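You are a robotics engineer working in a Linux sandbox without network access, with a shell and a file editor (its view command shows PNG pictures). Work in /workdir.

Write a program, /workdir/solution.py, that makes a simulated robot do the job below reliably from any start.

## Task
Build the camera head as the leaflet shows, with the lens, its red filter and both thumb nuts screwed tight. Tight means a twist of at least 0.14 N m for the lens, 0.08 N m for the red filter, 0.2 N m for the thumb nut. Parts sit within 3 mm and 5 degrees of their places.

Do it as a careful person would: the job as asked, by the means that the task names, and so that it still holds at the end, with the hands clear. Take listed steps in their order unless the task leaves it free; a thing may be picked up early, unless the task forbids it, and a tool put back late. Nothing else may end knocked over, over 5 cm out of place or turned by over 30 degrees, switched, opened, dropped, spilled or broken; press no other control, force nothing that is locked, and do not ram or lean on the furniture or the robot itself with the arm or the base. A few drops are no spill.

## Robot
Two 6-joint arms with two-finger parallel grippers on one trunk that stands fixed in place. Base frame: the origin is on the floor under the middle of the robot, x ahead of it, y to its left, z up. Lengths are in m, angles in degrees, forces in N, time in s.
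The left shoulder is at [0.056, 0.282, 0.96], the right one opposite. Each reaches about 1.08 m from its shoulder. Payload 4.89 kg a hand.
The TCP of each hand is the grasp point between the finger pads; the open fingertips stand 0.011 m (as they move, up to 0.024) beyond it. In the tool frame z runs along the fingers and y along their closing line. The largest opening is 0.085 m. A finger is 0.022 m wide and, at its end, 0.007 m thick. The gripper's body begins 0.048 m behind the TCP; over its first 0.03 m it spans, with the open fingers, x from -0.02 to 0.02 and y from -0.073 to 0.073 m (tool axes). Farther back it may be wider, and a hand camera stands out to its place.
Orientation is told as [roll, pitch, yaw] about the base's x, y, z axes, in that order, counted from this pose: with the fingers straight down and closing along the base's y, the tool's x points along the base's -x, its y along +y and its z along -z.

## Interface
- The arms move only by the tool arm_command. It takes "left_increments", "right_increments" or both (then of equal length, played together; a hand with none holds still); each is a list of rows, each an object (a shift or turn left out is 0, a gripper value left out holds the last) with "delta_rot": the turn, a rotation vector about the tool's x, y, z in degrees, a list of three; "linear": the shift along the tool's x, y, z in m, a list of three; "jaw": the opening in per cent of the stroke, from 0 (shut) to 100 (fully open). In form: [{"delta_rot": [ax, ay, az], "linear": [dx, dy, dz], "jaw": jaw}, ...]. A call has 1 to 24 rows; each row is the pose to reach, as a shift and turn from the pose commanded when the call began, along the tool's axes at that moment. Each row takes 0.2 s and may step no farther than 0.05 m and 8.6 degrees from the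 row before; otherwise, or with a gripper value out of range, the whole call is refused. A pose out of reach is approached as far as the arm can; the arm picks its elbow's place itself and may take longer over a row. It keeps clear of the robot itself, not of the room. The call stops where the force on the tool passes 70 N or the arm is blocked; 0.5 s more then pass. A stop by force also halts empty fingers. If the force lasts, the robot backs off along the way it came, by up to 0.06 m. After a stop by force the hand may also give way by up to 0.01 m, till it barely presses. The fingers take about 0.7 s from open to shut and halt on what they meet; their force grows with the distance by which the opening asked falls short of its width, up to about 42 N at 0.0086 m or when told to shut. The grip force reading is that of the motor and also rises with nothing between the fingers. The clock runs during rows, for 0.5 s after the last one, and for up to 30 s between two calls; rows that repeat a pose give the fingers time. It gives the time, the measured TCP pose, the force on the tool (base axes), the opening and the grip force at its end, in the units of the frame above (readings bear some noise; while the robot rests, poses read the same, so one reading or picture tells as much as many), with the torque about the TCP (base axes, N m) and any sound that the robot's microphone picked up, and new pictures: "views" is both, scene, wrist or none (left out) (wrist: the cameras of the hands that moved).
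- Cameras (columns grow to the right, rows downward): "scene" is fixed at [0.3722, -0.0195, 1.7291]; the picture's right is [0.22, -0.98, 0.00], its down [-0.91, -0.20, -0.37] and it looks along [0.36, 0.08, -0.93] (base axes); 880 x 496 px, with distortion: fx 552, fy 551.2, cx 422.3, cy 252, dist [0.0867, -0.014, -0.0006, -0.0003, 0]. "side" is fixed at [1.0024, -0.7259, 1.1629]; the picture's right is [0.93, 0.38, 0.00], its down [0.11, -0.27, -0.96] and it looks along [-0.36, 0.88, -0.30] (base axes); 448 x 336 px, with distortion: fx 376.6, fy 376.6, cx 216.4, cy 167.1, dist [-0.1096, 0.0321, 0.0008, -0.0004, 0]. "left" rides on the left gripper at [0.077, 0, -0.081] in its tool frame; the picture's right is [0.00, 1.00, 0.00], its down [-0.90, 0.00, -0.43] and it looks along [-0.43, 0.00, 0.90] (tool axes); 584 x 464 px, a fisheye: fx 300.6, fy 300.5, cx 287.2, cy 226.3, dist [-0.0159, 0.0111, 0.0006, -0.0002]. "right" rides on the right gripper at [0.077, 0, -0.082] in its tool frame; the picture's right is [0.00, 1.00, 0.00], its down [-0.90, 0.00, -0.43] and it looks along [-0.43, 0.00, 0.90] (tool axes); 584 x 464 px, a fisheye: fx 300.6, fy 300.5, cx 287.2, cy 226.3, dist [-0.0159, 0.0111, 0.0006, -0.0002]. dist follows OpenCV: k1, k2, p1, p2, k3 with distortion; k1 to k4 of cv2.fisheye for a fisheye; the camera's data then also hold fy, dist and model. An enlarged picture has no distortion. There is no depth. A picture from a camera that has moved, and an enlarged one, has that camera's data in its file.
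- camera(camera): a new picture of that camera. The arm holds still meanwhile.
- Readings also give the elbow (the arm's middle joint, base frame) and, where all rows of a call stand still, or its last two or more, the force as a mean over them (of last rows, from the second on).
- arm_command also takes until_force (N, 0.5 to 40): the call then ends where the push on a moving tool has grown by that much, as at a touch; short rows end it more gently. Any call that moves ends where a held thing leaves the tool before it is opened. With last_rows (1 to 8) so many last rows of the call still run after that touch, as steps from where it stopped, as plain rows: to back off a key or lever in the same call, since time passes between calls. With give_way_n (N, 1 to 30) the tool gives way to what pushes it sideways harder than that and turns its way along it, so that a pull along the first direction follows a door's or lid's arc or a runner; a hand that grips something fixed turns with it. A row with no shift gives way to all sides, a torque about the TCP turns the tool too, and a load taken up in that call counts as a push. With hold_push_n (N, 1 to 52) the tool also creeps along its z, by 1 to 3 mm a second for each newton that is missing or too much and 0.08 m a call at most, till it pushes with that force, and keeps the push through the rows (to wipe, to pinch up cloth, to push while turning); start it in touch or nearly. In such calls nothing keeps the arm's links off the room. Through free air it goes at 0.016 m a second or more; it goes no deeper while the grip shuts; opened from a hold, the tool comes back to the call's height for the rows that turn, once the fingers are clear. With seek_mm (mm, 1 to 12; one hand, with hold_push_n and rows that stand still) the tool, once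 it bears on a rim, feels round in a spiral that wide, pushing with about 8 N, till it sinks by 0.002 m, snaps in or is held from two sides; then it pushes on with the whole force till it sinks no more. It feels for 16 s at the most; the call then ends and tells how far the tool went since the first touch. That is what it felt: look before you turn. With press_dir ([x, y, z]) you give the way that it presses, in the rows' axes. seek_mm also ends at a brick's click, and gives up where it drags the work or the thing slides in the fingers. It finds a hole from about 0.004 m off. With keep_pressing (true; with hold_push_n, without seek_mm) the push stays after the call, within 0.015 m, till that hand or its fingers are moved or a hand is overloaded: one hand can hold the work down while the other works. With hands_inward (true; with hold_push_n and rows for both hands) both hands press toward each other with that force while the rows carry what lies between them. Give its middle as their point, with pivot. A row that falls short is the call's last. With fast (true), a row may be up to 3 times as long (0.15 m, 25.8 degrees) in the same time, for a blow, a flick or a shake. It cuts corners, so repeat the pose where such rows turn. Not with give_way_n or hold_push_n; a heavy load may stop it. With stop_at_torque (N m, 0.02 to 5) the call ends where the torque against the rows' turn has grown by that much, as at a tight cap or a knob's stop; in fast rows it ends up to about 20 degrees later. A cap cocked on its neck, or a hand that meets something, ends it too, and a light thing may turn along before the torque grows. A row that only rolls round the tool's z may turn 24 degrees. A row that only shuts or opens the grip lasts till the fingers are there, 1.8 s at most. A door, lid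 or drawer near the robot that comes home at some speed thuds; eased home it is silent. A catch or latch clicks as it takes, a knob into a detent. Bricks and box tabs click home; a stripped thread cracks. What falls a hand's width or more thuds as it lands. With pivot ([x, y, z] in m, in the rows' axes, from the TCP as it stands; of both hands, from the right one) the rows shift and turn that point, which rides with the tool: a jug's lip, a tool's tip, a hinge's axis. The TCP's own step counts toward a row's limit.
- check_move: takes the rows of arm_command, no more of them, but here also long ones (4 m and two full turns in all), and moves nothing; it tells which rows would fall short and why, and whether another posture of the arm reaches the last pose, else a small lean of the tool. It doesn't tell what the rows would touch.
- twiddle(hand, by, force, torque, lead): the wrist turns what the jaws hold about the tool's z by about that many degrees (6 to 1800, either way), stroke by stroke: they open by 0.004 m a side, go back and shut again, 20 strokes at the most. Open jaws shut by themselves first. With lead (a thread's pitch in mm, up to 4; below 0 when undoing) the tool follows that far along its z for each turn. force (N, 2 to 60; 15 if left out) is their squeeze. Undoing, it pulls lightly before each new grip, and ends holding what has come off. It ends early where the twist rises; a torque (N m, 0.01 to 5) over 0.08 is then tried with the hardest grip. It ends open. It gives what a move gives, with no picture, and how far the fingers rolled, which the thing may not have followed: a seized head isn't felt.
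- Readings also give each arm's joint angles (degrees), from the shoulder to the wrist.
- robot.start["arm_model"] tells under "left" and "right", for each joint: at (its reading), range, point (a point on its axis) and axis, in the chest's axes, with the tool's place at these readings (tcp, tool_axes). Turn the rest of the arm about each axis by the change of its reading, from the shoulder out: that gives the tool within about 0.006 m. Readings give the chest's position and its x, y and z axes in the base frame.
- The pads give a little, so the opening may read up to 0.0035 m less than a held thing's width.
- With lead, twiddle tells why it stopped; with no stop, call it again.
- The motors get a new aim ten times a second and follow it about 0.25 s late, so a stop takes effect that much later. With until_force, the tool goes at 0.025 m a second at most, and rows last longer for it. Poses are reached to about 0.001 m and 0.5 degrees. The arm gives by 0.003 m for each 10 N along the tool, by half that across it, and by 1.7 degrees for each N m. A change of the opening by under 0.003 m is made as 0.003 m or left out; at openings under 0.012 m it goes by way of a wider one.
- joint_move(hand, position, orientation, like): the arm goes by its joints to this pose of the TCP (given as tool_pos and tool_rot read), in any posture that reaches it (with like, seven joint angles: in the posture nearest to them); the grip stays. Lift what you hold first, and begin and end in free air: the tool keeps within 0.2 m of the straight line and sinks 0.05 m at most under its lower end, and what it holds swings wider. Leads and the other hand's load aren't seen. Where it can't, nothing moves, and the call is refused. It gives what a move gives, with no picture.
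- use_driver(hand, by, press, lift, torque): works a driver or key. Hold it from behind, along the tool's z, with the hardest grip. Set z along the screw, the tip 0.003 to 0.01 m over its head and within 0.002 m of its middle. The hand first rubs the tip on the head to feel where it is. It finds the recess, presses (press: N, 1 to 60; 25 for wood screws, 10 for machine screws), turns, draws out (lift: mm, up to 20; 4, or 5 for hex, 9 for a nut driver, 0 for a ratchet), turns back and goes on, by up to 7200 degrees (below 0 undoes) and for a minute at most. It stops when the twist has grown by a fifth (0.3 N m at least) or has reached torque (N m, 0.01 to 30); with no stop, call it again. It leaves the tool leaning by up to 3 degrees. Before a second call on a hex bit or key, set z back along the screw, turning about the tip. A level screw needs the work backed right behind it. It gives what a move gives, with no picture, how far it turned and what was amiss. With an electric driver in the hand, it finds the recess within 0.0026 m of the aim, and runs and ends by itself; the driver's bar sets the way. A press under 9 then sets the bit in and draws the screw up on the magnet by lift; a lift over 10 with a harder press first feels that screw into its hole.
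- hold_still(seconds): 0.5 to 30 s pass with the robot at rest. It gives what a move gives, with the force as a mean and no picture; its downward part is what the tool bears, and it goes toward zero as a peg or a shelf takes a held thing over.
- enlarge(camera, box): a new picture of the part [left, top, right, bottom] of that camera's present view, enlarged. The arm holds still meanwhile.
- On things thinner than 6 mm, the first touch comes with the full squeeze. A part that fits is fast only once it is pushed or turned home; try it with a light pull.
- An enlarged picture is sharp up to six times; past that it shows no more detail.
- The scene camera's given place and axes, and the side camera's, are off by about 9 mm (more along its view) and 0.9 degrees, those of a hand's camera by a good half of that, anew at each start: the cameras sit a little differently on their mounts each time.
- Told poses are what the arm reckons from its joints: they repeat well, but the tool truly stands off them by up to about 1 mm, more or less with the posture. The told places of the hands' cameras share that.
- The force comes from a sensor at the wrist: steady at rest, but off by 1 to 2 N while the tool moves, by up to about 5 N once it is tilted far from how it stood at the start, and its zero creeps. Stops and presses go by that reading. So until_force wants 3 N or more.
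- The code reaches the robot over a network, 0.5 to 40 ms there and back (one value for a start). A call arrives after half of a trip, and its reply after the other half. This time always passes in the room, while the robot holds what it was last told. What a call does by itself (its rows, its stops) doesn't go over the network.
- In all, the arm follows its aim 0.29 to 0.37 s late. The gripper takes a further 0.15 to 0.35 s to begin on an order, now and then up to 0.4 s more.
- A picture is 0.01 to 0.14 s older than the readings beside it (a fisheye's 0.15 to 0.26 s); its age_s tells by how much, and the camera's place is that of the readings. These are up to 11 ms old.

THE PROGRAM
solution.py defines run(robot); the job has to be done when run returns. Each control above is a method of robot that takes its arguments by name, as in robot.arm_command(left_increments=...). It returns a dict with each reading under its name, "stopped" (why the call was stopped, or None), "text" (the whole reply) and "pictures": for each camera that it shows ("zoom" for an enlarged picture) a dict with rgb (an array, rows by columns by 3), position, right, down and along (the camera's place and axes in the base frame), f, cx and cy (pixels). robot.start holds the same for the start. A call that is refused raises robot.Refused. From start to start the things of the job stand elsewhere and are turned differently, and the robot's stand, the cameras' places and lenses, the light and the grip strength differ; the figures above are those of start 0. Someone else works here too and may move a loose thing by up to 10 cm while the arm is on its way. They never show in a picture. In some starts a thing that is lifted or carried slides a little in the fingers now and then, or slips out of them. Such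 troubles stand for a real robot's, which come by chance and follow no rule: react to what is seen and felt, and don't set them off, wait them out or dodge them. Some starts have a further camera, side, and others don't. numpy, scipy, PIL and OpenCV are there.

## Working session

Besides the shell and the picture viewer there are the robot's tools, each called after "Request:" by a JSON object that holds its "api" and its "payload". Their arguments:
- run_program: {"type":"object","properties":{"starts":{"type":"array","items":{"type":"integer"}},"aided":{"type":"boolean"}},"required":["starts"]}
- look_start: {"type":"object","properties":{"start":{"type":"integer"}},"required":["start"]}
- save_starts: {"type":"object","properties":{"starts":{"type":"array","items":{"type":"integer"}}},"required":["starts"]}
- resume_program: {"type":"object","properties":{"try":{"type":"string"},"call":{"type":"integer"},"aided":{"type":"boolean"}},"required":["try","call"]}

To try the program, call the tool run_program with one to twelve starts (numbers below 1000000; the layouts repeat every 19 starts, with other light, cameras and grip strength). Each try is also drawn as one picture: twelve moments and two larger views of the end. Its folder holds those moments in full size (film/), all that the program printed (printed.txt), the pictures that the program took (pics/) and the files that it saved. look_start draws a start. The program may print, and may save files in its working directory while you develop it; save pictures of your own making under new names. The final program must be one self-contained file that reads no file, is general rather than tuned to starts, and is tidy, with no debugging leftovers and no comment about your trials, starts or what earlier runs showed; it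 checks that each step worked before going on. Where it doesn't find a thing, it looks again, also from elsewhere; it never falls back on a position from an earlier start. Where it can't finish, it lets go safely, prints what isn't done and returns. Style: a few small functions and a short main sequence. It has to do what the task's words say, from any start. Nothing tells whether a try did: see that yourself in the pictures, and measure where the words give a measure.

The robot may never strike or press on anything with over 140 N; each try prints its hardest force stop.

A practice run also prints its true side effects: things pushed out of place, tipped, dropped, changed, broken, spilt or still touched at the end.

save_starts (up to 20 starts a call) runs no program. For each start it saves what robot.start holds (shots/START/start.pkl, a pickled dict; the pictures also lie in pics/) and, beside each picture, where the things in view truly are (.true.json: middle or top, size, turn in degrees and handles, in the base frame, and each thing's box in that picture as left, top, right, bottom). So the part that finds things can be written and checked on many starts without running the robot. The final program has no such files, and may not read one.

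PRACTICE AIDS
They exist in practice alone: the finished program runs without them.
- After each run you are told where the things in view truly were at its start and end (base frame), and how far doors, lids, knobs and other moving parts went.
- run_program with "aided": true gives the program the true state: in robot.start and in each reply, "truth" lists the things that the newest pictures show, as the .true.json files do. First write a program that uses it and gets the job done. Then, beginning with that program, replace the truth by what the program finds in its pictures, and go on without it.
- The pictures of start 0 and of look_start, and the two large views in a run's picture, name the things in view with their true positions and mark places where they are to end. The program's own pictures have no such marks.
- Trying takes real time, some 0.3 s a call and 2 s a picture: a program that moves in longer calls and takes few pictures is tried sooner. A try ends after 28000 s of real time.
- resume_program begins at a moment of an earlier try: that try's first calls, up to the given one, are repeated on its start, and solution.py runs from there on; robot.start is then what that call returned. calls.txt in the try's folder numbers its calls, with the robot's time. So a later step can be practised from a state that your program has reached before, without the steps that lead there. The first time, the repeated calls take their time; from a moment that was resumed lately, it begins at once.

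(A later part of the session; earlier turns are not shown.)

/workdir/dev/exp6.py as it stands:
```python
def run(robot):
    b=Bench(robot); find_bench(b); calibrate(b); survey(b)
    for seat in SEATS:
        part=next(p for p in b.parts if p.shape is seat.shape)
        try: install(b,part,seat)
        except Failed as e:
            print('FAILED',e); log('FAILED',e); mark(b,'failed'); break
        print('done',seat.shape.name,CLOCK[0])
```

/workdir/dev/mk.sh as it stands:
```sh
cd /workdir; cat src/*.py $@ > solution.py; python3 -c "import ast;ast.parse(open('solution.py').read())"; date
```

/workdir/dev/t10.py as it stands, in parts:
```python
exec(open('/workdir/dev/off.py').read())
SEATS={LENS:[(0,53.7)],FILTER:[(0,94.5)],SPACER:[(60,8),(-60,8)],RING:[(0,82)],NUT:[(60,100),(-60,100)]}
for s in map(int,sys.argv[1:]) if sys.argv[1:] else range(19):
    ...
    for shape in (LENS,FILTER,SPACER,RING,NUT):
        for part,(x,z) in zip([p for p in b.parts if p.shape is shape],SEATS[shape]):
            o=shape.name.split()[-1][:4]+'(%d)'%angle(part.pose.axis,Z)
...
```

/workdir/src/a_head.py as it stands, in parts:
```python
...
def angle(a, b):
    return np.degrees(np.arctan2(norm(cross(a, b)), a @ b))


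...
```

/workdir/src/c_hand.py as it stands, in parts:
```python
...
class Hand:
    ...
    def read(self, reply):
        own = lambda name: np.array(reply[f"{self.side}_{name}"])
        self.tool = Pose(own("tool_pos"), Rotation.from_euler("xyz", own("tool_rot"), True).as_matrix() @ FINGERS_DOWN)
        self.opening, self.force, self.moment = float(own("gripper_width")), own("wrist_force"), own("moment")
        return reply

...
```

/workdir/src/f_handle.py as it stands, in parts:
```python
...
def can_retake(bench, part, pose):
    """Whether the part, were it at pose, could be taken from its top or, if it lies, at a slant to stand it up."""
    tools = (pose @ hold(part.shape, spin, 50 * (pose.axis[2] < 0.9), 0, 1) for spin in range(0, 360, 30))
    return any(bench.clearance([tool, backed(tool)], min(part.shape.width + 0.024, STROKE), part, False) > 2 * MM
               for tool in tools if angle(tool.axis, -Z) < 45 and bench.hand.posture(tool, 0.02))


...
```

```bash
cd /workdir && sed -i 's/SEATS={LENS/SS={LENS/; s/SEATS\[shape\]/SS[shape]/' dev/t10.py && python3 - <<'E'
f='src/f_handle.py'; s=open(f).read()
s=s.replace("for spin in range(0, 360, 30))\n    return any","for spin in range(0, 360, 10))\n    return any").replace("if angle(tool.axis, -Z) < 45 and","if angle(tool.axis, -Z) < 41 and")
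open(f,'w').write(s)
E
(timeout 550 python3 dev/t10.py 2 3 4 5 6 7 8 9 > /tmp/a.txt 2>&1 &  timeout 550 python3 dev/t10.py 10 11 12 13 14 15 16 17 18 0 1 > /tmp/b.txt 2>&1; wait); cat /tmp/a.txt /tmp/b.txt | sed 's/ g14 a0//g; s/lean/l/g'
```

```text
2 185s cpu 6 0/36 | 0/-96 | lens(89) [l0 t90 r51]>(-25,-4)r31 [l40 t50 r20]>(-23,-3)r1 r-29 | filt(0) FAIL the camera body is out of reach | spac(0) FAIL the camera body is out of reach | spac(0) FAIL the camera body is out of reach | ligh(0) r60 | nut(0) [l40 t40 r72 g14 a6]>(-4,-9)r0 r26 | nut(0) [l29 t29 r1 g14 a6]>(-4,-9)r0 r63
3 177s cpu 3 0/34 | 0/-97 | lens(89) [l29 t59 r-138]>(-16,-9)r-3 r-21 | filt(32) [l13 t20 r-15]>(-14,-6)r5 FAIL the camera body is out of reach | spac(0) FAIL the camera body is out of reach | spac(0) FAIL the camera body is out of reach | ligh(0) r58 | nut(0) [l10 t10 r-3]>(-2,-9)r-6 r14 | nut(0) r82
4 155s cpu 2 0/45 | 0/-86 | lens(89) [l39 t49 r-24]>(-2,-10)r5 r-30 | filt(0) FAIL the camera body is out of reach | spac(0) FAIL the camera body is out of reach | spac(0) FAIL the camera body is out of reach | ligh(10) [l12 t20 r14 g7 a0]>(-18,-11)r5 r69 | nut(0) r65 | nut(0) r33
5 160s cpu 4 0/48 | 0/-83 | lens(89) [l14 t80 r-8]>(-3,-12)r29 [l50 t39 r16]>(-2,-10)r2 r-7 | filt(0) FAIL the camera body is out of reach | spac(0) FAIL the camera body is out of reach | spac(0) FAIL the camera body is out of reach | ligh(0) r72 | nut(0) r78 | nut(0) r-3
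6 162s cpu 2 0/48 | 0/-75 | lens(89) [l49 t40 r-61]>(13,-8)r92 r-73 | filt(25) [l25 t0 r-52] FAIL the camera body is out of reach | spac(0) FAIL the camera body is out of reach | spac(0) FAIL the camera body is out of reach | ligh(0) r76 | nut(0) [l10 t10 r2]>(-10,-8)r0 r58 | nut(0) r4
7 137s cpu 1 0/44 | 0/-86 | lens(89) [l49 t40 r4]>(-6,-10)r6 r-30 | filt(0) FAIL the camera body is out of reach | spac(0) FAIL the camera body is out of reach | spac(0) FAIL the camera body is out of reach | ligh(0) r69 | nut(0) r24 | nut(0) r-26
8 157s cpu 4 0/40 | 0/-90 | lens(89) [l14 t100 r24]>(-15,-10)r47 [l50 t39 r22]>(-14,-8)r0 r-15 | filt(0) FAIL the camera body is out of reach | spac(0) FAIL the camera body is out of reach | spac(0) FAIL the camera body is out of reach | ligh(0) r64 | nut(0) r80 | nut(0) r-60
9 170s cpu 4 0/48 | 0/-82 | lens(107) [l2 t110 r88]>(0,-12)r37 [l50 t40 r17]>(1,-11)r5 r-27 | filt(0) FAIL the camera body is out of reach | spac(0) FAIL the camera body is out of reach | spac(0) FAIL the camera body is out of reach | ligh(0) [l10 t10 r7 g7 a0]>(15,-10)r-5 r72 | nut(0) r58 | nut(0) r27
10 141s cpu 1 0/57 | 0/-73 | lens(89) [l49 t40 r13]>(0,-10)r-2 r-7 | filt(0) FAIL the camera body is out of reach | spac(0) FAIL the camera body is out of reach | spac(0) FAIL the camera body is out of reach | ligh(0) r82 | nut(0) r-62 | nut(0) r-73
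11 151s cpu 2 0/41 | 0/-89 | lens(89) [l22 t70 r-25]>(-20,-11)r109 r35 | filt(0) FAIL the camera body is out of reach | spac(0) FAIL the camera body is out of reach | spac(0) FAIL the camera body is out of reach | ligh(0) r65 | nut(0) r1 | nut(0) r70
12 139s cpu 1 0/42 | 0/-89 | lens(89) [l39 t50 r52]>(-10,-11)r4 r-33 | filt(0) FAIL the camera body is out of reach | spac(0) FAIL the camera body is out of reach | spac(0) FAIL the camera body is out of reach | ligh(0) r66 | nut(0) r52 | nut(0) r-39
13 156s cpu 2 0/51 | 0/-79 | lens(89) [l49 t40 r-31]>(-14,-7)r-6 r-4 | filt(0) FAIL the camera body is out of reach | spac(0) FAIL the camera body is out of reach | spac(0) FAIL the camera body is out of reach | ligh(0) r75 | nut(0) [l10 t10 r4]>(11,-7)r0 r71 | nut(0) r70
14 169s cpu 3 0/50 | 0/-82 | lens(89) [l39 t50 r41]>(-4,-8)r-4 r-15 | filt(0) FAIL the camera body is out of reach | spac(0) FAIL the camera body is out of reach | spac(0) [l10 t10 r0]>(-20,-2)r-7 FAIL the camera body is out of reach | ligh(13) [l36 t50 r166 g7 a-6]>(25,1)r83 r74 | nut(0) r-29 | nut(0) r-62
15 144s cpu 2 0/41 | 0/-89 | lens(89) [l49 t39 r43]>(3,-10)r0 r-23 | filt(0) FAIL the camera body is out of reach | spac(0) FAIL the camera body is out of reach | spac(0) FAIL the camera body is out of reach | ligh(0) r66 | nut(0) r31 | nut(0) r20
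16 155s cpu 2 0/37 | 0/-94 | lens(89) [l49 t40 r11]>(-4,-10)r0 r-28 | filt(0) FAIL the camera body is out of reach | spac(0) FAIL the camera body is out of reach | spac(0) FAIL the camera body is out of reach | ligh(0) [l10 t10 r3 g7 a0]>(-18,-10)r-2 r61 | nut(0) r27 | nut(0) r55
17 149s cpu 2 0/48 | 0/-82 | lens(89) [l22 t70 r-145]>(-2,-10)r78 r42 | filt(0) FAIL the camera body is out of reach | spac(0) FAIL the camera body is out of reach | spac(0) FAIL the camera body is out of reach | ligh(0) r72 | nut(0) r-31 | nut(0) r77
18 138s cpu 2 0/43 | 0/-88 | lens(89) [l49 t39 r28]>(-16,-4)r32 r-72 | filt(0) FAIL the camera body is out of reach | spac(0) FAIL the camera body is out of reach | spac(0) FAIL the camera body is out of reach | ligh(0) r67 | nut(0) r-46 | nut(0) r-18
0 149s cpu 2 0/47 | 0/-85 | lens(89) [l49 t40 r-45]>(5,-10)r4 r-19 | filt(0) FAIL the camera body is out of reach | spac(0) FAIL the camera body is out of reach | spac(0) FAIL the camera body is out of reach | ligh(0) [l29 t29 r6 g7 a6]>(11,-10)r0 r70 | nut(0) r17 | nut(0) r-15
1 163s cpu 2 0/94 | 0/-35 | lens(89) [l29 t59 r-115]>(11,-8)r12 r-10 | filt(0) FAIL the camera body is out of reach | spac(0) FAIL the camera body is out of reach | spac(0) FAIL the camera body is out of reach | ligh(11) [l11 t0 r-66 g7 a0] r-60 | nut(0) r54 | nut(49) [l40 t10 r37]>(5,-9)r1 r-75
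```

```bash
cd /workdir && bash dev/mk.sh dev/hook.py dev/exp6.py
```

```text
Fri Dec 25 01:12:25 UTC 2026
```

Request:
{"api": "run_program", "payload": {"starts": [12,7], "aided": true}}

```text
start 12: the program ran to its end; ended at 111 s after 62 calls; force stops 0; side effects: none; picture: runs/010_start12/film.png
truly, at the start (base frame, m): camera body middle [0.71, -0.02, 0.806], turned -45.0 degrees; ring light middle [0.817, -0.326, 0.759], turned -131.0 degrees; spacer middle [0.62, 0.132, 0.793], turned -45.0 degrees; spacer middle [0.57, 0.181, 0.793], turned -45.0 degrees; lens middle [0.522, -0.005, 0.768], turned -16.0 degrees; red filter middle [0.596, -0.154, 0.756], turned -38.0 degrees; thumb nut middle [0.76, -0.168, 0.757], turned 90.0 degrees; thumb nut middle [0.724, -0.21, 0.757], turned -9.0 degrees; leaflet middle [0.851, 0.242, 0.873], turned -43.0 degrees; camera kit board middle [0.679, -0.052, 0.754], turned -45.0 degrees
truly, at the end (base frame, m): camera body middle [0.71, -0.02, 0.806], turned -45.0 degrees; ring light middle [0.817, -0.326, 0.759], turned -131.0 degrees; spacer middle [0.62, 0.132, 0.793], turned -45.0 degrees; spacer middle [0.57, 0.181, 0.793], turned -45.0 degrees; lens middle [0.516, -0.003, 0.768], turned 76.0 degrees; red filter middle [0.596, -0.154, 0.756], turned -38.0 degrees; thumb nut middle [0.76, -0.168, 0.757], turned 90.0 degrees; thumb nut middle [0.724, -0.21, 0.757], turned -9.0 degrees; camera kit board middle [0.679, -0.052, 0.754], turned -45.0 degrees; leaflet middle [0.851, 0.242, 0.873], turned -43.0 degrees
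FAILED stopped in row 6 (right hand): the held thing left the tool; the commanded pose is now the measured one

start 7: the program ran to its end; ended at 480 s after 178 calls; force stops 0; side effects: head spacer0 is still touched; picture: runs/010_start7/film.png
truly, at the start (base frame, m): camera body middle [0.721, -0.023, 0.806], turned -48.0 degrees; ring light middle [0.89, -0.136, 0.759], turned 77.0 degrees; spacer middle [0.642, 0.134, 0.793], turned -48.0 degrees; spacer middle [0.595, 0.186, 0.793], turned -48.0 degrees; lens middle [0.505, -0.001, 0.768], turned -158.0 degrees; red filter middle [0.76, 0.087, 0.756], turned 8.0 degrees; thumb nut middle [0.611, -0.191, 0.757], turned -119.0 degrees; thumb nut middle [0.738, -0.218, 0.757], turned 177.0 degrees; camera kit board middle [0.687, -0.053, 0.754], turned -48.0 degrees
truly, at the end (base frame, m): camera body middle [0.72, -0.024, 0.806], turned -49.0 degrees; ring light middle [0.89, -0.136, 0.759], turned 77.0 degrees; spacer middle [0.759, -0.069, 0.897], turned -36.0 degrees; spacer middle [0.595, 0.186, 0.793], turned -48.0 degrees; lens middle [0.72, -0.024, 0.826], turned -134.0 degrees; red filter middle [0.72, -0.024, 0.851], turned 35.0 degrees; thumb nut middle [0.611, -0.191, 0.757], turned -119.0 degrees; thumb nut middle [0.738, -0.218, 0.757], turned 177.0 degrees; camera kit board middle [0.687, -0.053, 0.754], turned -48.0 degrees; leaflet middle [0.963, 0.189, 0.873], turned -50.0 degrees
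done lens 287.1
done red filter 430.5
FAILED the spacer didn't go in
```

```bash
cd /workdir; cut -c1-230 runs/010_start12/log.txt | grep -v "travel<" | tail -n 62
```

```text
#10 view 3 sight_marks<calibrate<run
      agree mount rim 0.70
#12 view 4 views<calibrate<run
#13 view 5 sight_marks<calibrate<run
      agree stud tip 0.84
#14 view 6 sight_marks<calibrate<run
      agree stud tip 0.61
#15 view 7 sight_marks<calibrate<run
      agree mount rim 0.73
#17 view 8 views<calibrate<run
#18 view 9 sight_marks<calibrate<run
      agree stud tip 0.69
#19 view 10 sight_marks<calibrate<run
      agree stud tip 0.55
#20 view 11 sight_marks<calibrate<run
      agree mount rim 0.87
   resect 9 [0.03 0.04 0.05 0.   0.1  0.03 0.03 0.02 0.   0.02 0.02 0.   0.07 0.03 0.04 0.   0.05 0.01] [709.76 -19.89 750.83] axis [ 0.01  0.02 57.3 ] yaw -44.59 [ 7.12 -3.64  6.75 -0.09 -0.27  0.38]
#22 view 12 sight_marks<calibrate<run
      agree stud tip 0.79
#23 view 13 sight_marks<calibrate<run
      agree stud tip 0.76
#24 view 14 sight_marks<calibrate<run
      agree mount rim 0.96
#26 view 15 sight_marks<calibrate<run
      agree stud tip 0.79
#27 view 16 sight_marks<calibrate<run
      agree stud tip 0.69
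#28 view 17 sight_marks<calibrate<run
      agree mount rim 0.86
   resect 15 [0.   0.09 0.03 0.15 0.02 0.15 0.12 0.13 0.11 0.03 0.14 0.05 0.19 0.02 0.08 0.01 0.12 0.1  0.05 0.03 0.05 0.04 0.11 0.09 0.04 0.02 0.01 0.22 0.04 0.16] [709.7  -20.08 750.33] axis [ 0.02  0.04 57.3 ] yaw -44.49 [ 6.88
#30 view 18 views<sweep<survey
#32 view 19 views<sweep<survey
#34 view 20 views<sweep<survey
#36 view 21 views<sweep<survey
#38 view 22 views<sweep<survey
#40 view 23 views<sweep<survey
#42 view 24 views<sweep<survey
#44 view 25 views<sweep<survey
   survey [('spacer', [620.0, 130.0, 794.0]), ('spacer', [570.0, 180.0, 794.0]), ('ring light', [817.0, -327.0, 760.0]), ('thumb nut', [763.0, -169.0, 758.0]), ('thumb nut', [725.0, -210.0, 758.0]), ('red filter', [596.0, -155.0, 
== surveyed at call 44 cpu 20
#46 view 26 views<measure<locate
#48 view 27 views<measure<locate
      agree lens 0.28
      agree lens 0.69
   measure lens True [521.77  -5.06 768.08] tilt 90.7 [([0.522, -0.005, 0.768], 90, -16.0)]
   grip False open 49 lean 41 [-27.19   0.    36.83] axis [ 43.89  -0.   -36.83] yaw -90.00
#49 t88.9 jaws<pick<fetch  p[532.8 -18.2 894.6] r[0.2, -10.1, -45.0] F[0.0, -0.8, -0.1] M[0.09, 0.03, 0.03] w49.2  {"right joints allow a turn about the tool's z of": [90.0, -250.0]}
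#51 view 28 pick<fetch<install
      agree lens 0.78
#52 t93.8 move<settle<pick  p[484.3   5.7 798. ] r[0.7, -40.5, -16.1] F[0.1, -1.4, 1.0] M[0.12, 0.12, 0.15] w49.2  {"right joints allow a turn about the tool's z of": [120.0, -230.0]}
#53 t95.5 move<settle<pick  p[484.4   5.5 799. ] r[0.1, -40.7, -15.7] F[0.4, -1.5, 1.0] M[0.14, 0.16, 0.16] w49.2  {"right joints allow a turn about the tool's z of": [120.0, -230.0]}
#54 t97.2 move<settle<pick  p[483.3   6.1 798.1] r[0.1, -40.7, -15.7] F[0.2, -1.5, 1.2] M[0.15, 0.15, 0.16] w49.2  {"right joints allow a turn about the tool's z of": [120.0, -230.0]}
#55 t99.0 move<settle<pick  p[484.4   5.6 798. ] r[0.7, -40.5, -16.1] F[0.2, -1.9, 0.7] M[0.17, 0.12, 0.17] w49.2  {"right joints allow a turn about the tool's z of": [120.0, -230.0]}
#56 t100.9 feel<pick<fetch {'until_force': 6} p[500.7   1.7 778.8] r[0.7, -40.5, -16.1] F[-0.1, -2.0, 1.3] M[0.18, 0.14, 0.21] w49.2  {"right joints allow a turn about the tool's z of": [120.0, -220.0]}
#57 t102.6 move<settle<pick  p[499.7   1.2 778.9] r[0.7, -40.5, -16.1] F[0.5, -1.5, 0.9] M[0.13, 0.16, 0.15] w49.2  {"right joints allow a turn about the tool's z of": [120.0, -220.0]}
#58 t104.3 move<settle<pick  p[500.9   1.3 778.8] r[0.1, -40.7, -15.7] F[0.3, -2.2, 1.4] M[0.23, 0.19, 0.23] w49.2  {"right joints allow a turn about the tool's z of": [120.0, -220.0]}
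#59 t106.0 move<settle<pick  p[499.8   1.1 778.8] r[0.1, -40.7, -15.7] F[0.5, -1.8, 1.1] M[0.17, 0.19, 0.19] w49.2  {"right joints allow a turn about the tool's z of": [120.0, -220.0]}
#60 t107.7 move<settle<pick  p[500.7   1.6 779.1] r[1.0, -40.9, -16.3] F[0.1, -1.8, 1.0] M[0.16, 0.14, 0.18] w49.2  {"right joints allow a turn about the tool's z of": [120.0, -220.0]}
#61 t109.9 jaws<pick<fetch  p[500.7   1.7 779.1] r[1.0, -40.9, -16.3] F[0.0, -1.7, 1.3] M[0.16, 0.15, 0.18] w35.2  {"right joints allow a turn about the tool's z of": [120.0, -220.0]}
#62 t111.4 move<lift<pick  p[500.5   1.7 818.3] r[1.1, -40.9, -16.3] F[0.4, -1.4, 0.9] M[0.12, 0.15, 0.14] w24.8 stopped in row 6 (right hand): the held thing left the tool; the commanded pose is now the measured one {"right joint
FAILED stopped in row 6 (right hand): the held thing left the tool; the commanded pose is now the measured one
== failed at call 62 cpu 22
```

```bash
cd /workdir && cut -c1-250 runs/010_start7/log.txt | grep -v "travel<\| view \|agree stud" | sed -n '/surveyed/,$p'
```

```text
== surveyed at call 44 cpu 20
      agree lens 0.72
   measure lens True [504.89  -1.2  767.34] tilt 90.1 [([0.505, -0.001, 0.768], 90, -158.0)]
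   grip False open 49 lean 50 [22.82 -0.   41.21] axis [-36.83   0.   -43.89] yaw 90.00
#49 t84.1 jaws<pick<fetch  p[503.2  21.2 894. ] r[0.1, -10.0, 105.2] F[0.7, 0.3, 0.1] M[-0.03, 0.08, 0.01] w49.2  {"right joints allow a turn about the tool's z of": [250.0, -90.0]}
      agree lens 0.75
#52 t90.7 move<settle<pick  p[545.4  16.1 793. ] r[-1.0, 50.1, 22.2] F[-0.4, 0.9, 0.0] M[-0.09, -0.06, 0.09] w49.2  {"right joints allow a turn about the tool's z of": [170.0, -180.0]}
#53 t92.4 move<settle<pick  p[545.5  16.  793.1] r[-1.0, 50.1, 21.7] F[-0.2, 1.0, -0.2] M[-0.12, 0.0, 0.08] w49.2  {"right joints allow a turn about the tool's z of": [170.0, -180.0]}
#54 t94.1 move<settle<pick  p[545.3  17.2 793. ] r[-1.0, 50.1, 21.7] F[-0.3, 1.4, -0.1] M[-0.15, -0.04, 0.13] w49.2  {"right joints allow a turn about the tool's z of": [170.0, -180.0]}
#55 t95.8 move<settle<pick  p[545.5  16.3 793.2] r[-1.8, 50.2, 21.1] F[-0.3, 1.6, 0.1] M[-0.13, -0.04, 0.16] w49.2  {"right joints allow a turn about the tool's z of": [170.0, -180.0]}
#56 t97.7 feel<pick<fetch {'until_force': 6} p[526.1   8.1 776.7] r[-1.8, 50.2, 21.1] F[-0.1, 1.2, 0.2] M[-0.1, -0.03, 0.12] w49.2  {"right joints allow a turn about the tool's z of": [170.0, -180.0]}
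#57 t99.4 move<settle<pick  p[527.3   8.2 776.7] r[-1.0, 50.1, 22.2] F[0.0, 0.7, 0.4] M[-0.05, -0.06, 0.07] w49.2  {"right joints allow a turn about the tool's z of": [170.0, -180.0]}
#58 t101.1 move<settle<pick  p[527.1   9.1 776.5] r[-1.0, 50.1, 21.7] F[0.1, 1.0, 0.5] M[-0.07, -0.06, 0.1] w49.2  {"right joints allow a turn about the tool's z of": [170.0, -180.0]}
#59 t102.8 move<settle<pick  p[526.3   7.7 776.7] r[-1.0, 50.1, 21.7] F[0.5, 0.5, 0.0] M[-0.05, 0.03, 0.03] w49.2  {"right joints allow a turn about the tool's z of": [170.0, -180.0]}
#60 t104.4 move<settle<pick  p[527.    9.1 776.6] r[-1.0, 50.1, 21.7] F[-0.1, 0.4, 0.5] M[-0.02, -0.06, 0.04] w49.2  {"right joints allow a turn about the tool's z of": [170.0, -180.0]}
#61 t106.6 jaws<pick<fetch  p[527.2   9.1 776.8] r[-1.0, 50.1, 21.6] F[-0.5, 0.3, -0.1] M[-0.02, -0.02, 0.05] w35.2  {"right joints allow a turn about the tool's z of": [170.0, -180.0]}
#62 t108.7 move<lift<pick  p[527.    8.9 816.4] r[-1.0, 50.1, 21.7] F[-0.2, 0.7, -1.1] M[-0.07, -0.03, 0.07] w35.2  {"right joints allow a turn about the tool's z of": [170.0, -180.0]}
   picked [23.05 -0.05 41.53] axis [-36.84   0.13 -43.89] yaw 180.00
== picked at call 62 cpu 21
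      best lens 0.86 [564.51 -79.99 775.  ] axis [-0.16 -0.01 57.3 ] yaw 15.26
   held [22.9  -0.12 42.02] axis [-36.78   0.17 -43.93] yaw 180.00
#65 t114.6 move<settle<set_down  p[554.6 -82.5 802.1] r[0.1, -40.1, 14.8] F[1.4, -1.5, -0.6] M[0.16, 0.2, 0.13] w35.2  {"right joints allow a turn about the tool's z of": [160.0, -180.0]}
#66 t116.2 move<settle<set_down  p[555.8 -82.2 801.9] r[0.1, -40.1, 14.8] F[1.5, -1.6, -0.5] M[0.18, 0.22, 0.13] w35.2  {"right joints allow a turn about the tool's z of": [160.0, -180.0]}
#67 t118.0 move<settle<set_down  p[554.7 -82.1 801.6] r[0.2, -39.6, 14.7] F[1.7, -1.5, -0.6] M[0.18, 0.23, 0.15] w35.2  {"right joints allow a turn about the tool's z of": [160.0, -180.0]}
#68 t119.6 move<settle<set_down  p[554.8 -83.4 802.6] r[0.1, -40.1, 15.3] F[1.3, -1.4, -0.8] M[0.14, 0.17, 0.11] w35.2  {"right joints allow a turn about the tool's z of": [160.0, -180.0]}
#69 t120.9 feel<set_down<fetch {'until_force': 3} p[554.7 -83.6 796.8] r[0.1, -40.1, 15.3] F[1.8, -1.3, 0.4] M[0.15, 0.14, 0.1] w35.2 stopped in row 3 (right hand): the force on the tool changed by as much as was asked; the commanded pose now lies on
#70 t122.2 jaws<let_go<set_down  p[554.7 -83.6 796.8] r[0.1, -40.1, 15.3] F[1.5, -1.2, -0.2] M[0.15, 0.15, 0.1] w49.6  {"right joints allow a turn about the tool's z of": [160.0, -180.0]}
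#71 t124.3 move<let_go<set_down  p[526.1 -90.8 831.5] r[0.1, -40.1, 15.3] F[1.8, -1.3, -0.4] M[0.15, 0.2, 0.11] w49.6  {"right joints allow a turn about the tool's z of": [160.0, -180.0]}
      agree lens 0.80
   measure lens True [563.95 -80.7  771.64] tilt 0.0 [([0.564, -0.081, 0.772], 0, -163.0)]
   grip True open 49 lean 0 [ 0.    0.   49.51] axis [  0.    0.  -57.3] yaw -160.00
#76 t131.9 jaws<pick<fetch  p[563.5 -59.5 892.7] r[0.0, -9.8, 89.9] F[0.9, 0.1, -0.3] M[-0.01, 0.12, 0.03] w49.6  {"right joints allow a turn about the tool's z of": [240.0, -100.0]}
      agree lens 0.81
#79 t137.1 move<settle<pick  p[564.  -80.7 824.8] r[0.1, -0.1, 20.1] F[0.2, 0.6, 0.3] M[-0.05, 0.04, 0.01] w49.6  {"right joints allow a turn about the tool's z of": [170.0, -170.0]}
#80 t139.0 feel<pick<fetch {'until_force': 6} p[564.6 -80.5 798.8] r[0.1, -0.1, 20.1] F[0.2, 0.6, 0.4] M[-0.08, 0.02, 0.01] w49.6  {"right joints allow a turn about the tool's z of": [170.0, -170.0]}
#81 t140.7 move<settle<pick  p[563.5 -80.8 799.1] r[-0.4, -0.1, 20.2] F[0.3, 0.3, 0.4] M[-0.02, 0.03, 0.01] w49.6  {"right joints allow a turn about the tool's z of": [170.0, -170.0]}
#82 t142.4 move<settle<pick  p[563.7 -80.9 799.1] r[0.2, 0.3, 19.6] F[-0.1, 0.1, 0.5] M[-0.01, -0.01, 0.0] w49.6  {"right joints allow a turn about the tool's z of": [170.0, -170.0]}
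#83 t144.1 move<settle<pick  p[564.4 -80.7 799.3] r[0.1, -0.2, 20.1] F[0.2, 0.4, 0.2] M[-0.06, 0.03, -0.01] w49.6  {"right joints allow a turn about the tool's z of": [170.0, -170.0]}
#84 t145.7 move<settle<pick  p[564.  -80.8 798.5] r[-0.2, 0.2, 20.1] F[0.1, 0.4, 0.5] M[-0.06, 0.0, 0.0] w49.6  {"right joints allow a turn about the tool's z of": [170.0, -170.0]}
#85 t147.2 jaws<pick<fetch  p[564.1 -80.8 798.6] r[-0.2, 0.2, 20.1] F[-0.1, 0.5, 0.2] M[-0.06, -0.01, 0.0] w35.2  {"right joints allow a turn about the tool's z of": [170.0, -170.0]}
#86 t149.3 move<lift<pick  p[564.1 -80.7 838.5] r[-0.2, 0.2, 20.1] F[0.4, 0.2, -1.1] M[-0.01, 0.05, 0.0] w35.2  {"right joints allow a turn about the tool's z of": [170.0, -170.0]}
   picked [-0.26  0.08 48.97] axis [  0.2  -0.2 -57.3] yaw 180.00
== picked at call 86 cpu 22
      agree camera body 0.75
   resect 2 [0. 0. 0. 0.] [720.85 -22.62 749.99] axis [-0.  -0.  57.3] yaw -48.26 
   body moved 0.18 [([0.721, -0.023, 0.806], 0, -48.0)]
      best lens 0.79 [720.48 -23.14 885.21] axis [ 0.17 -0.11 57.3 ] yaw 41.44
   held [ 0.1   0.07 48.89] axis [  0.05  -0.15 -57.3 ] yaw 180.00
== presented at call 91 cpu 23
#92 t154.7 move<insert<install  p[720.7 -22.2 933.7] r[0.0, 0.1, 42.0] F[0.2, 0.1, -0.9] M[0.0, 0.01, -0.02] w35.2  {"right joints allow a turn about the tool's z of": [190.0, -150.0]}
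#93 t156.6 move<settle<insert  p[721.7 -22.6 861.1] r[-0.7, 0.1, 42.0] F[-0.4, 0.5, -0.8] M[-0.06, -0.07, 0.0] w35.2  {"right joints allow a turn about the tool's z of": [190.0, -150.0]}
#94 t158.2 move<settle<insert  p[721.  -22.4 860.6] r[0.3, 0.0, 41.7] F[0.1, 0.4, -1.1] M[-0.05, 0.01, -0.01] w35.2  {"right joints allow a turn about the tool's z of": [190.0, -150.0]}
#95 t159.9 move<settle<insert  p[721.  -22.3 860.3] r[-0.1, 0.3, 41.7] F[0.6, 0.1, -1.2] M[-0.02, 0.08, -0.01] w35.2  {"right joints allow a turn about the tool's z of": [190.0, -150.0]}
#96 t161.6 move<settle<insert  p[720.9 -22.4 861. ] r[-0.4, -0.1, 41.7] F[0.4, 0.2, -1.3] M[-0.01, 0.06, -0.01] w35.2  {"right joints allow a turn about the tool's z of": [190.0, -150.0]}
#97 t162.9 feel<insert<install {'until_force': 4} p[721.2 -22.6 855.7] r[-0.3, -0.1, 41.7] F[0.9, 0.6, 0.6] M[-0.02, 0.11, 0.01] w35.2 stopped in row 3 (right hand): the force on the tool changed by as much as was asked; the commanded pose now lies o
   inserted [ 0.4   0.26 56.82] axis [-0.15 -0.15 57.3 ] yaw 89.96
== inserted at call 97 cpu 23
#98 t233.4 twiddle<screw<install {'by': 1800.0, 'force': 15, 'torque': 0.1, 'lead': 0.8} p[720.7 -22.7 853.1] r[0.3, 0.4, -128.6] F[0.0, 0.7, -0.1] M[-0.08, -0.01, 0.0] w53.6  {'fingers rolled': 1070.0, 'strokes': 7}
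   TEXT ['chest position: [-0.0, -0.0001, 0.96]', 'chest axes: [[1.0, 0.0, 0.0], [0.0, 1.0, 0.0], [0.0, 0.0, 1.0]]', 'fingers rolled: 1070.0', 'strokes: 7']
#99 t272.7 twiddle<screw<install {'by': 1540.0000000000005, 'force': 15, 'torque': 0.1, 'lead': 0.8} p[720.7 -23.  853.2] r[-0.7, 0.0, -62.9] F[0.6, 0.9, 0.1] M[-0.12, 0.09, 0.0] w53.6 the twist at the wrist rose to the torque asked for {'fingers rol
   TEXT ['chest position: [-0.0, -0.0001, 0.96]', 'chest axes: [[1.0, 0.0, 0.0], [0.0, 1.0, 0.0], [0.0, 0.0, 1.0]]', 'fingers rolled: 303.0', 'strokes: 4', 'stopped: the twist at the wrist rose to the torque asked for']
#100 t274.7 jaws<tighten<screw  p[720.8 -23.  853.3] r[-0.6, 0.0, -62.9] F[0.3, 1.1, 0.0] M[-0.15, 0.05, 0.0] w35.2  {"right joints allow a turn about the tool's z of": [90.0, -260.0]}
#101 t278.4 tighten<screw<install {'hold_push_n': 10, 'stop_at_torque': 0.21000000000000002} p[720.8 -23.  853.2] r[-0.4, 0.1, -69.2] F[-0.4, -0.5, 1.3] M[0.03, 0.05, -0.11] w35.2 stopped in row 8 (right hand): the torque grew by the amount asked; th
#102 t279.4 rest<tighten<screw {'seconds': 0.5} p[720.8 -23.  853.2] r[-0.4, 0.1, -69.2] F[0.0, -0.1, 0.1] M[0.01, 0.04, -0.11] w35.2  
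#103 t280.6 jaws<tighten<screw  p[720.8 -23.  853.2] r[-0.3, 0.1, -68.7] F[0.7, 0.3, 0.5] M[-0.03, 0.11, -0.01] w45.6  {"right joints allow a turn about the tool's z of": [80.0, -260.0]}
#104 t282.8 move<install<run  p[721.4 -23.1 898.3] r[-0.3, 0.1, -68.7] F[0.5, 0.8, 0.3] M[-0.09, 0.08, -0.02] w45.6  {"right joints allow a turn about the tool's z of": [80.0, -260.0]}
      agree camera body 0.79
   resect 2 [0.08 0.01 0.08 0.01] [720.96 -22.74 749.99] axis [-0.   0.  57.3] yaw -48.84 
   body moved 0.17 [([0.721, -0.023, 0.806], 0, -49.0)]
      best lens 0.86 [720.88 -22.83 804.01] axis [-0.02 -0.03 57.3 ] yaw -48.84
   confirmed [720.96 -22.74 803.49] axis [-0.   0.  57.3] yaw -48.84 [([0.721, -0.023, 0.826], 0, -134.0)]
== installed lens at call 109 cpu 26
      agree red filter 0.76
   measure red filter True [760.    86.8  755.72] tilt 0.0 [([0.76, 0.087, 0.756], 0, 8.0)]
   grip True open 50 lean 0 [-0.   0.  27.4] axis [ -0.    0.  -57.3] yaw -160.00
#114 t298.1 jaws<pick<fetch  p[773.   70.  877.1] r[0.2, -9.9, -44.9] F[1.0, 0.3, 0.3] M[-0.02, 0.16, -0.04] w50.3  {"right joints allow a turn about the tool's z of": [100.0, -240.0]}
      agree red filter 0.86
#117 t303.4 move<settle<pick  p[760.6  87.2 792. ] r[0.0, 0.1, 20.0] F[0.6, 0.4, -0.3] M[-0.05, 0.08, 0.02] w50.3  {"right joints allow a turn about the tool's z of": [160.0, -180.0]}
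#118 t305.0 move<settle<pick  p[760.6  87.2 792.1] r[0.0, 0.2, 20.0] F[0.8, 0.2, -0.1] M[-0.01, 0.08, 0.01] w50.3  {"right joints allow a turn about the tool's z of": [160.0, -180.0]}
#119 t306.7 move<settle<pick  p[759.5  86.9 793.4] r[-0.1, -0.3, 20.0] F[0.8, 1.2, 0.3] M[-0.16, 0.11, 0.0] w50.3  {"right joints allow a turn about the tool's z of": [160.0, -180.0]}
#120 t308.4 move<settle<pick  p[760.2  87.5 792.2] r[0.0, -0.1, 20.4] F[0.7, 1.0, -0.3] M[-0.12, 0.1, 0.0] w50.3  {"right joints allow a turn about the tool's z of": [160.0, -180.0]}
#121 t309.9 feel<pick<fetch {'until_force': 6} p[760.2  87.5 777.6] r[0.0, -0.1, 20.4] F[0.3, 0.7, 0.3] M[-0.1, 0.05, 0.01] w50.3  {"right joints allow a turn about the tool's z of": [160.0, -180.0]}
#122 t311.6 move<settle<pick  p[760.7  86.6 776.3] r[0.0, -0.1, 19.9] F[1.0, 0.4, 0.0] M[-0.05, 0.15, 0.0] w50.3  {"right joints allow a turn about the tool's z of": [160.0, -180.0]}
#123 t313.3 move<settle<pick  p[759.   87.5 777.2] r[0.0, 0.3, 20.3] F[0.9, 0.6, 0.1] M[-0.06, 0.12, 0.0] w50.3  {"right joints allow a turn about the tool's z of": [160.0, -180.0]}
#124 t315.0 move<settle<pick  p[760.4  87.2 777.2] r[-0.1, -0.2, 20.3] F[0.6, 0.7, -0.5] M[-0.09, 0.1, -0.01] w50.3  {"right joints allow a turn about the tool's z of": [160.0, -180.0]}
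#125 t316.6 move<settle<pick  p[760.3  87.1 776.7] r[0.1, 0.3, 19.8] F[0.7, 0.6, -0.6] M[-0.07, 0.1, 0.0] w50.3  {"right joints allow a turn about the tool's z of": [160.0, -180.0]}
#126 t319.0 jaws<pick<fetch  p[760.3  87.1 776.9] r[0.1, 0.3, 19.8] F[0.7, 0.9, 0.5] M[-0.09, 0.1, 0.01] w35.2  {"right joints allow a turn about the tool's z of": [160.0, -180.0]}
#127 t321.1 move<lift<pick  p[760.3  87.1 817. ] r[0.1, 0.3, 19.8] F[0.4, 0.6, -0.6] M[-0.07, 0.07, -0.02] w35.2  {"right joints allow a turn about the tool's z of": [160.0, -180.0]}
   picked [ 0.03 -0.01 27.1 ] axis [  0.3    0.1  -57.29] yaw 180.00
== picked at call 127 cpu 27
      agree camera body 0.74
   resect 2 [0.03 0.   0.03 0.  ] [720.85 -22.95 749.99] axis [-0.  -0.  57.3] yaw -48.80 
   body moved 0.24 [([0.721, -0.023, 0.806], 0, -49.0)]
      best red filter 0.85 [720.79 -22.65 884.29] axis [-0.03 -0.09 57.3 ] yaw 41.28
   held [-0.7  -0.03 27.81] axis [  0.16   0.07 -57.3 ] yaw -180.00
== presented at call 132 cpu 30
#133 t328.1 move<insert<install  p[720.3 -23.  912.1] r[0.0, 0.0, 41.4] F[0.1, 0.8, -0.4] M[-0.09, 0.01, 0.0] w35.2  {"right joints allow a turn about the tool's z of": [190.0, -150.0]}
#134 t329.7 move<settle<insert  p[720.8 -23.9 880.5] r[0.3, 0.4, 40.9] F[0.6, 0.3, 0.5] M[-0.05, 0.08, 0.0] w35.2  {"right joints allow a turn about the tool's z of": [190.0, -150.0]}
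#135 t331.4 move<settle<insert  p[720.4 -23.1 879.2] r[0.0, 0.0, 41.4] F[0.6, 0.5, 0.7] M[-0.06, 0.08, 0.0] w35.2  {"right joints allow a turn about the tool's z of": [190.0, -150.0]}
#136 t333.1 move<settle<insert  p[720.3 -23.2 880.3] r[0.0, 0.0, 40.9] F[0.7, 0.5, 0.2] M[-0.04, 0.09, 0.0] w35.2  {"right joints allow a turn about the tool's z of": [190.0, -150.0]}
#137 t334.8 move<settle<insert  p[720.4 -24.2 879.5] r[0.3, 0.4, 41.4] F[1.0, 0.7, 0.0] M[-0.09, 0.13, -0.02] w35.2  {"right joints allow a turn about the tool's z of": [190.0, -150.0]}
#138 t336.1 feel<insert<install {'until_force': 4} p[720.3 -23.6 874.7] r[0.2, 0.4, 41.4] F[1.0, 1.3, 1.2] M[-0.15, 0.05, 0.0] w35.2 stopped in row 3 (right hand): the force on the tool changed by as much as was asked; the commanded pose now lies on 
   inserted [ 0.06 -0.33 96.9 ] axis [ 0.13  0.24 57.3 ] yaw 90.20
== inserted at call 138 cpu 30
#139 t416.9 twiddle<screw<install {'by': 1800.0, 'force': 15, 'torque': 0.1, 'lead': 0.5} p[720.4 -23.7 874.5] r[-0.6, -0.1, -69.2] F[0.5, 1.1, 0.0] M[-0.14, 0.06, -0.01] w52.1 the twist at the wrist rose to the torque asked for {'fingers rolled': 10
   TEXT ['chest position: [-0.0, -0.0001, 0.96]', 'chest axes: [[1.0, 0.0, 0.0], [0.0, 1.0, 0.0], [0.0, 0.0, 1.0]]', 'fingers rolled: 1013.0', 'strokes: 8', 'stopped: the twist at the wrist rose to the torque asked for']
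#140 t418.9 jaws<tighten<screw  p[720.4 -23.7 874.6] r[-0.6, -0.1, -69.2] F[0.5, 0.9, 0.3] M[-0.11, 0.07, -0.02] w35.5  {"right joints allow a turn about the tool's z of": [80.0, -260.0]}
#141 t421.6 tighten<screw<install {'hold_push_n': 10, 'stop_at_torque': 0.135} p[720.4 -23.7 874.6] r[-0.6, -0.2, -73.6] F[0.8, 1.1, 1.5] M[-0.15, 0.13, -0.05] w35.5 stopped in row 6 (right hand): the torque grew by the amount asked; the commanded po
#142 t422.6 rest<tighten<screw {'seconds': 0.5} p[720.4 -23.7 874.6] r[-0.6, -0.2, -73.6] F[1.0, 1.1, 0.8] M[-0.14, 0.13, -0.04] w35.5  
#143 t423.9 jaws<tighten<screw  p[720.4 -23.7 874.6] r[-0.6, -0.2, -73.6] F[0.9, 1.0, 0.1] M[-0.14, 0.11, 0.0] w46.0  {"right joints allow a turn about the tool's z of": [80.0, -270.0]}
#144 t426.0 move<install<run  p[720.7 -23.5 919.4] r[-0.6, -0.2, -73.6] F[0.7, 0.7, 0.5] M[-0.1, 0.08, -0.02] w46.0  {"right joints allow a turn about the tool's z of": [80.0, -270.0]}
      agree camera body 0.79
   resect 2 [0.02 0.   0.02 0.  ] [720.17 -23.29 749.99] axis [-0.  -0.  57.3] yaw -48.47 
   body moved 0.75 [([0.72, -0.024, 0.806], 0, -49.0)]
      best red filter 0.90 [720.41 -23.13 844.86] axis [ 0.46  0.21 57.29] yaw -48.47
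   confirmed [720.17 -23.29 844.49] axis [-0.  -0.  57.3] yaw -48.47 [([0.72, -0.024, 0.851], 0, 35.0)]
== installed red filter at call 149 cpu 32
      agree spacer 0.79
   measure spacer True [641.55 134.35 792.6 ] tilt 0.0 [([0.642, 0.134, 0.793], 0, -48.0), ([0.595, 0.186, 0.793], 0, -48.0)]
   grip True open 28 lean 0 [ 0.    0.   84.36] axis [ -0.   -0.  -57.3] yaw -150.00
#154 t441.4 jaws<pick<fetch  p[635.5 156.2 914.4] r[0.2, -9.9, 104.9] F[1.4, 0.6, 0.3] M[-0.09, 0.19, 0.03] w27.9  {"right joints allow a turn about the tool's z of": [240.0, -100.0]}
      agree spacer 0.85
#157 t446.9 move<settle<pick  p[642.5 134.2 867.9] r[-0.1, 0.0, 30.1] F[0.6, 0.5, -0.1] M[-0.07, 0.07, 0.0] w27.9  {"right joints allow a turn about the tool's z of": [170.0, -180.0]}
#158 t448.6 move<settle<pick  p[641.3 134.1 867.9] r[-0.1, 0.0, 30.1] F[0.6, 1.0, -0.1] M[-0.13, 0.07, -0.01] w27.9  {"right joints allow a turn about the tool's z of": [170.0, -180.0]}
#159 t450.3 move<settle<pick  p[641.2 133.9 867.7] r[0.2, -0.1, 29.7] F[0.7, 0.7, 0.1] M[-0.09, 0.1, -0.01] w27.9  {"right joints allow a turn about the tool's z of": [170.0, -180.0]}
#160 t451.9 move<settle<pick  p[642.4 134.  867.6] r[0.2, -0.1, 29.7] F[0.5, 0.8, 0.4] M[-0.1, 0.06, 0.0] w27.9  {"right joints allow a turn about the tool's z of": [170.0, -180.0]}
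#161 t454.0 feel<pick<fetch {'until_force': 6} p[641.3 133.7 834.7] r[0.2, -0.1, 29.7] F[0.6, 0.8, 0.2] M[-0.1, 0.07, -0.02] w27.9  {"right joints allow a turn about the tool's z of": [170.0, -180.0]}
#162 t455.7 move<settle<pick  p[642.2 135.  834. ] r[-0.3, 0.1, 30.2] F[0.6, 0.9, -0.2] M[-0.12, 0.08, -0.03] w27.9  {"right joints allow a turn about the tool's z of": [170.0, -170.0]}
#163 t457.4 move<settle<pick  p[641.7 133.9 833.1] r[0.2, -0.1, 30.2] F[1.1, 0.5, 0.5] M[-0.06, 0.15, -0.01] w27.9  {"right joints allow a turn about the tool's z of": [170.0, -170.0]}
#164 t459.1 move<settle<pick  p[641.2 134.1 834.2] r[0.2, -0.1, 30.2] F[1.0, 0.6, 0.2] M[-0.07, 0.12, -0.01] w27.9  {"right joints allow a turn about the tool's z of": [170.0, -180.0]}
#165 t460.8 move<settle<pick  p[642.6 134.4 834.4] r[-0.2, 0.1, 29.7] F[0.6, 0.2, 0.0] M[-0.01, 0.06, -0.01] w27.9  {"right joints allow a turn about the tool's z of": [170.0, -180.0]}
#166 t462.3 jaws<pick<fetch  p[642.6 134.4 834.4] r[-0.2, 0.1, 29.7] F[0.8, 0.1, -0.1] M[0.01, 0.1, -0.02] w13.7  {"right joints allow a turn about the tool's z of": [170.0, -180.0]}
#167 t464.4 move<lift<pick  p[642.3 134.  873.9] r[-0.2, 0.1, 29.7] F[0.6, 0.6, -0.6] M[-0.07, 0.09, -0.03] w13.7  {"right joints allow a turn about the tool's z of": [170.0, -180.0]}
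   picked [ 0.72  0.15 84.83] axis [  0.1  -0.2 -57.3] yaw 180.00
== picked at call 167 cpu 33
      agree camera body 0.74
   resect 2 [0.05 0.   0.05 0.01] [719.85 -23.68 749.99] axis [-0.   0.  57.3] yaw -48.42 
   body moved 0.50 [([0.72, -0.024, 0.806], 0, -49.0)]
      best spacer 0.82 [760.12 -67.47 884.65] axis [ 0.44 -0.13 57.29] yaw 41.21
   held [ 0.17  0.27 84.86] axis [  0.16  -0.27 -57.29] yaw -180.00
== presented at call 172 cpu 35
#173 t471.7 move<insert<install  p[759.9 -67.7 969.6] r[-0.2, 0.0, 41.8] F[0.5, 0.6, 0.2] M[-0.09, 0.06, -0.01] w13.7  {"right joints allow a turn about the tool's z of": [200.0, -150.0]}
#174 t473.4 move<settle<insert  p[759.7 -68.3 952.4] r[-0.2, 0.0, 41.8] F[0.3, 1.0, -0.3] M[-0.12, 0.01, -0.01] w13.7  {"right joints allow a turn about the tool's z of": [200.0, -150.0]}
#175 t475.1 move<settle<insert  p[759.8 -68.3 952.2] r[-0.6, 0.2, 41.3] F[1.0, 0.7, -0.2] M[-0.09, 0.12, -0.01] w13.7  {"right joints allow a turn about the tool's z of": [200.0, -150.0]}
#176 t476.8 move<settle<insert  p[759.8 -68.1 951.3] r[-0.2, 0.3, 41.6] F[1.0, 1.1, -0.1] M[-0.15, 0.13, 0.0] w13.7  {"right joints allow a turn about the tool's z of": [200.0, -150.0]}
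#177 t478.5 move<settle<insert  p[759.8 -68.1 951.3] r[-0.2, 0.3, 41.6] F[0.9, 0.8, 0.0] M[-0.1, 0.11, -0.01] w13.7  {"right joints allow a turn about the tool's z of": [200.0, -150.0]}
#178 t480.0 feel<insert<install {'until_force': 4} p[759.9 -68.2 938. ] r[-0.1, 0.3, 41.6] F[0.9, 1.1, 1.3] M[-0.06, 0.16, -0.02] w13.7 stopped in row 5 (right hand): the force on the tool changed by as much as was asked; the commanded pose now lies 
FAILED the spacer didn't go in
== failed at call 178 cpu 35
```

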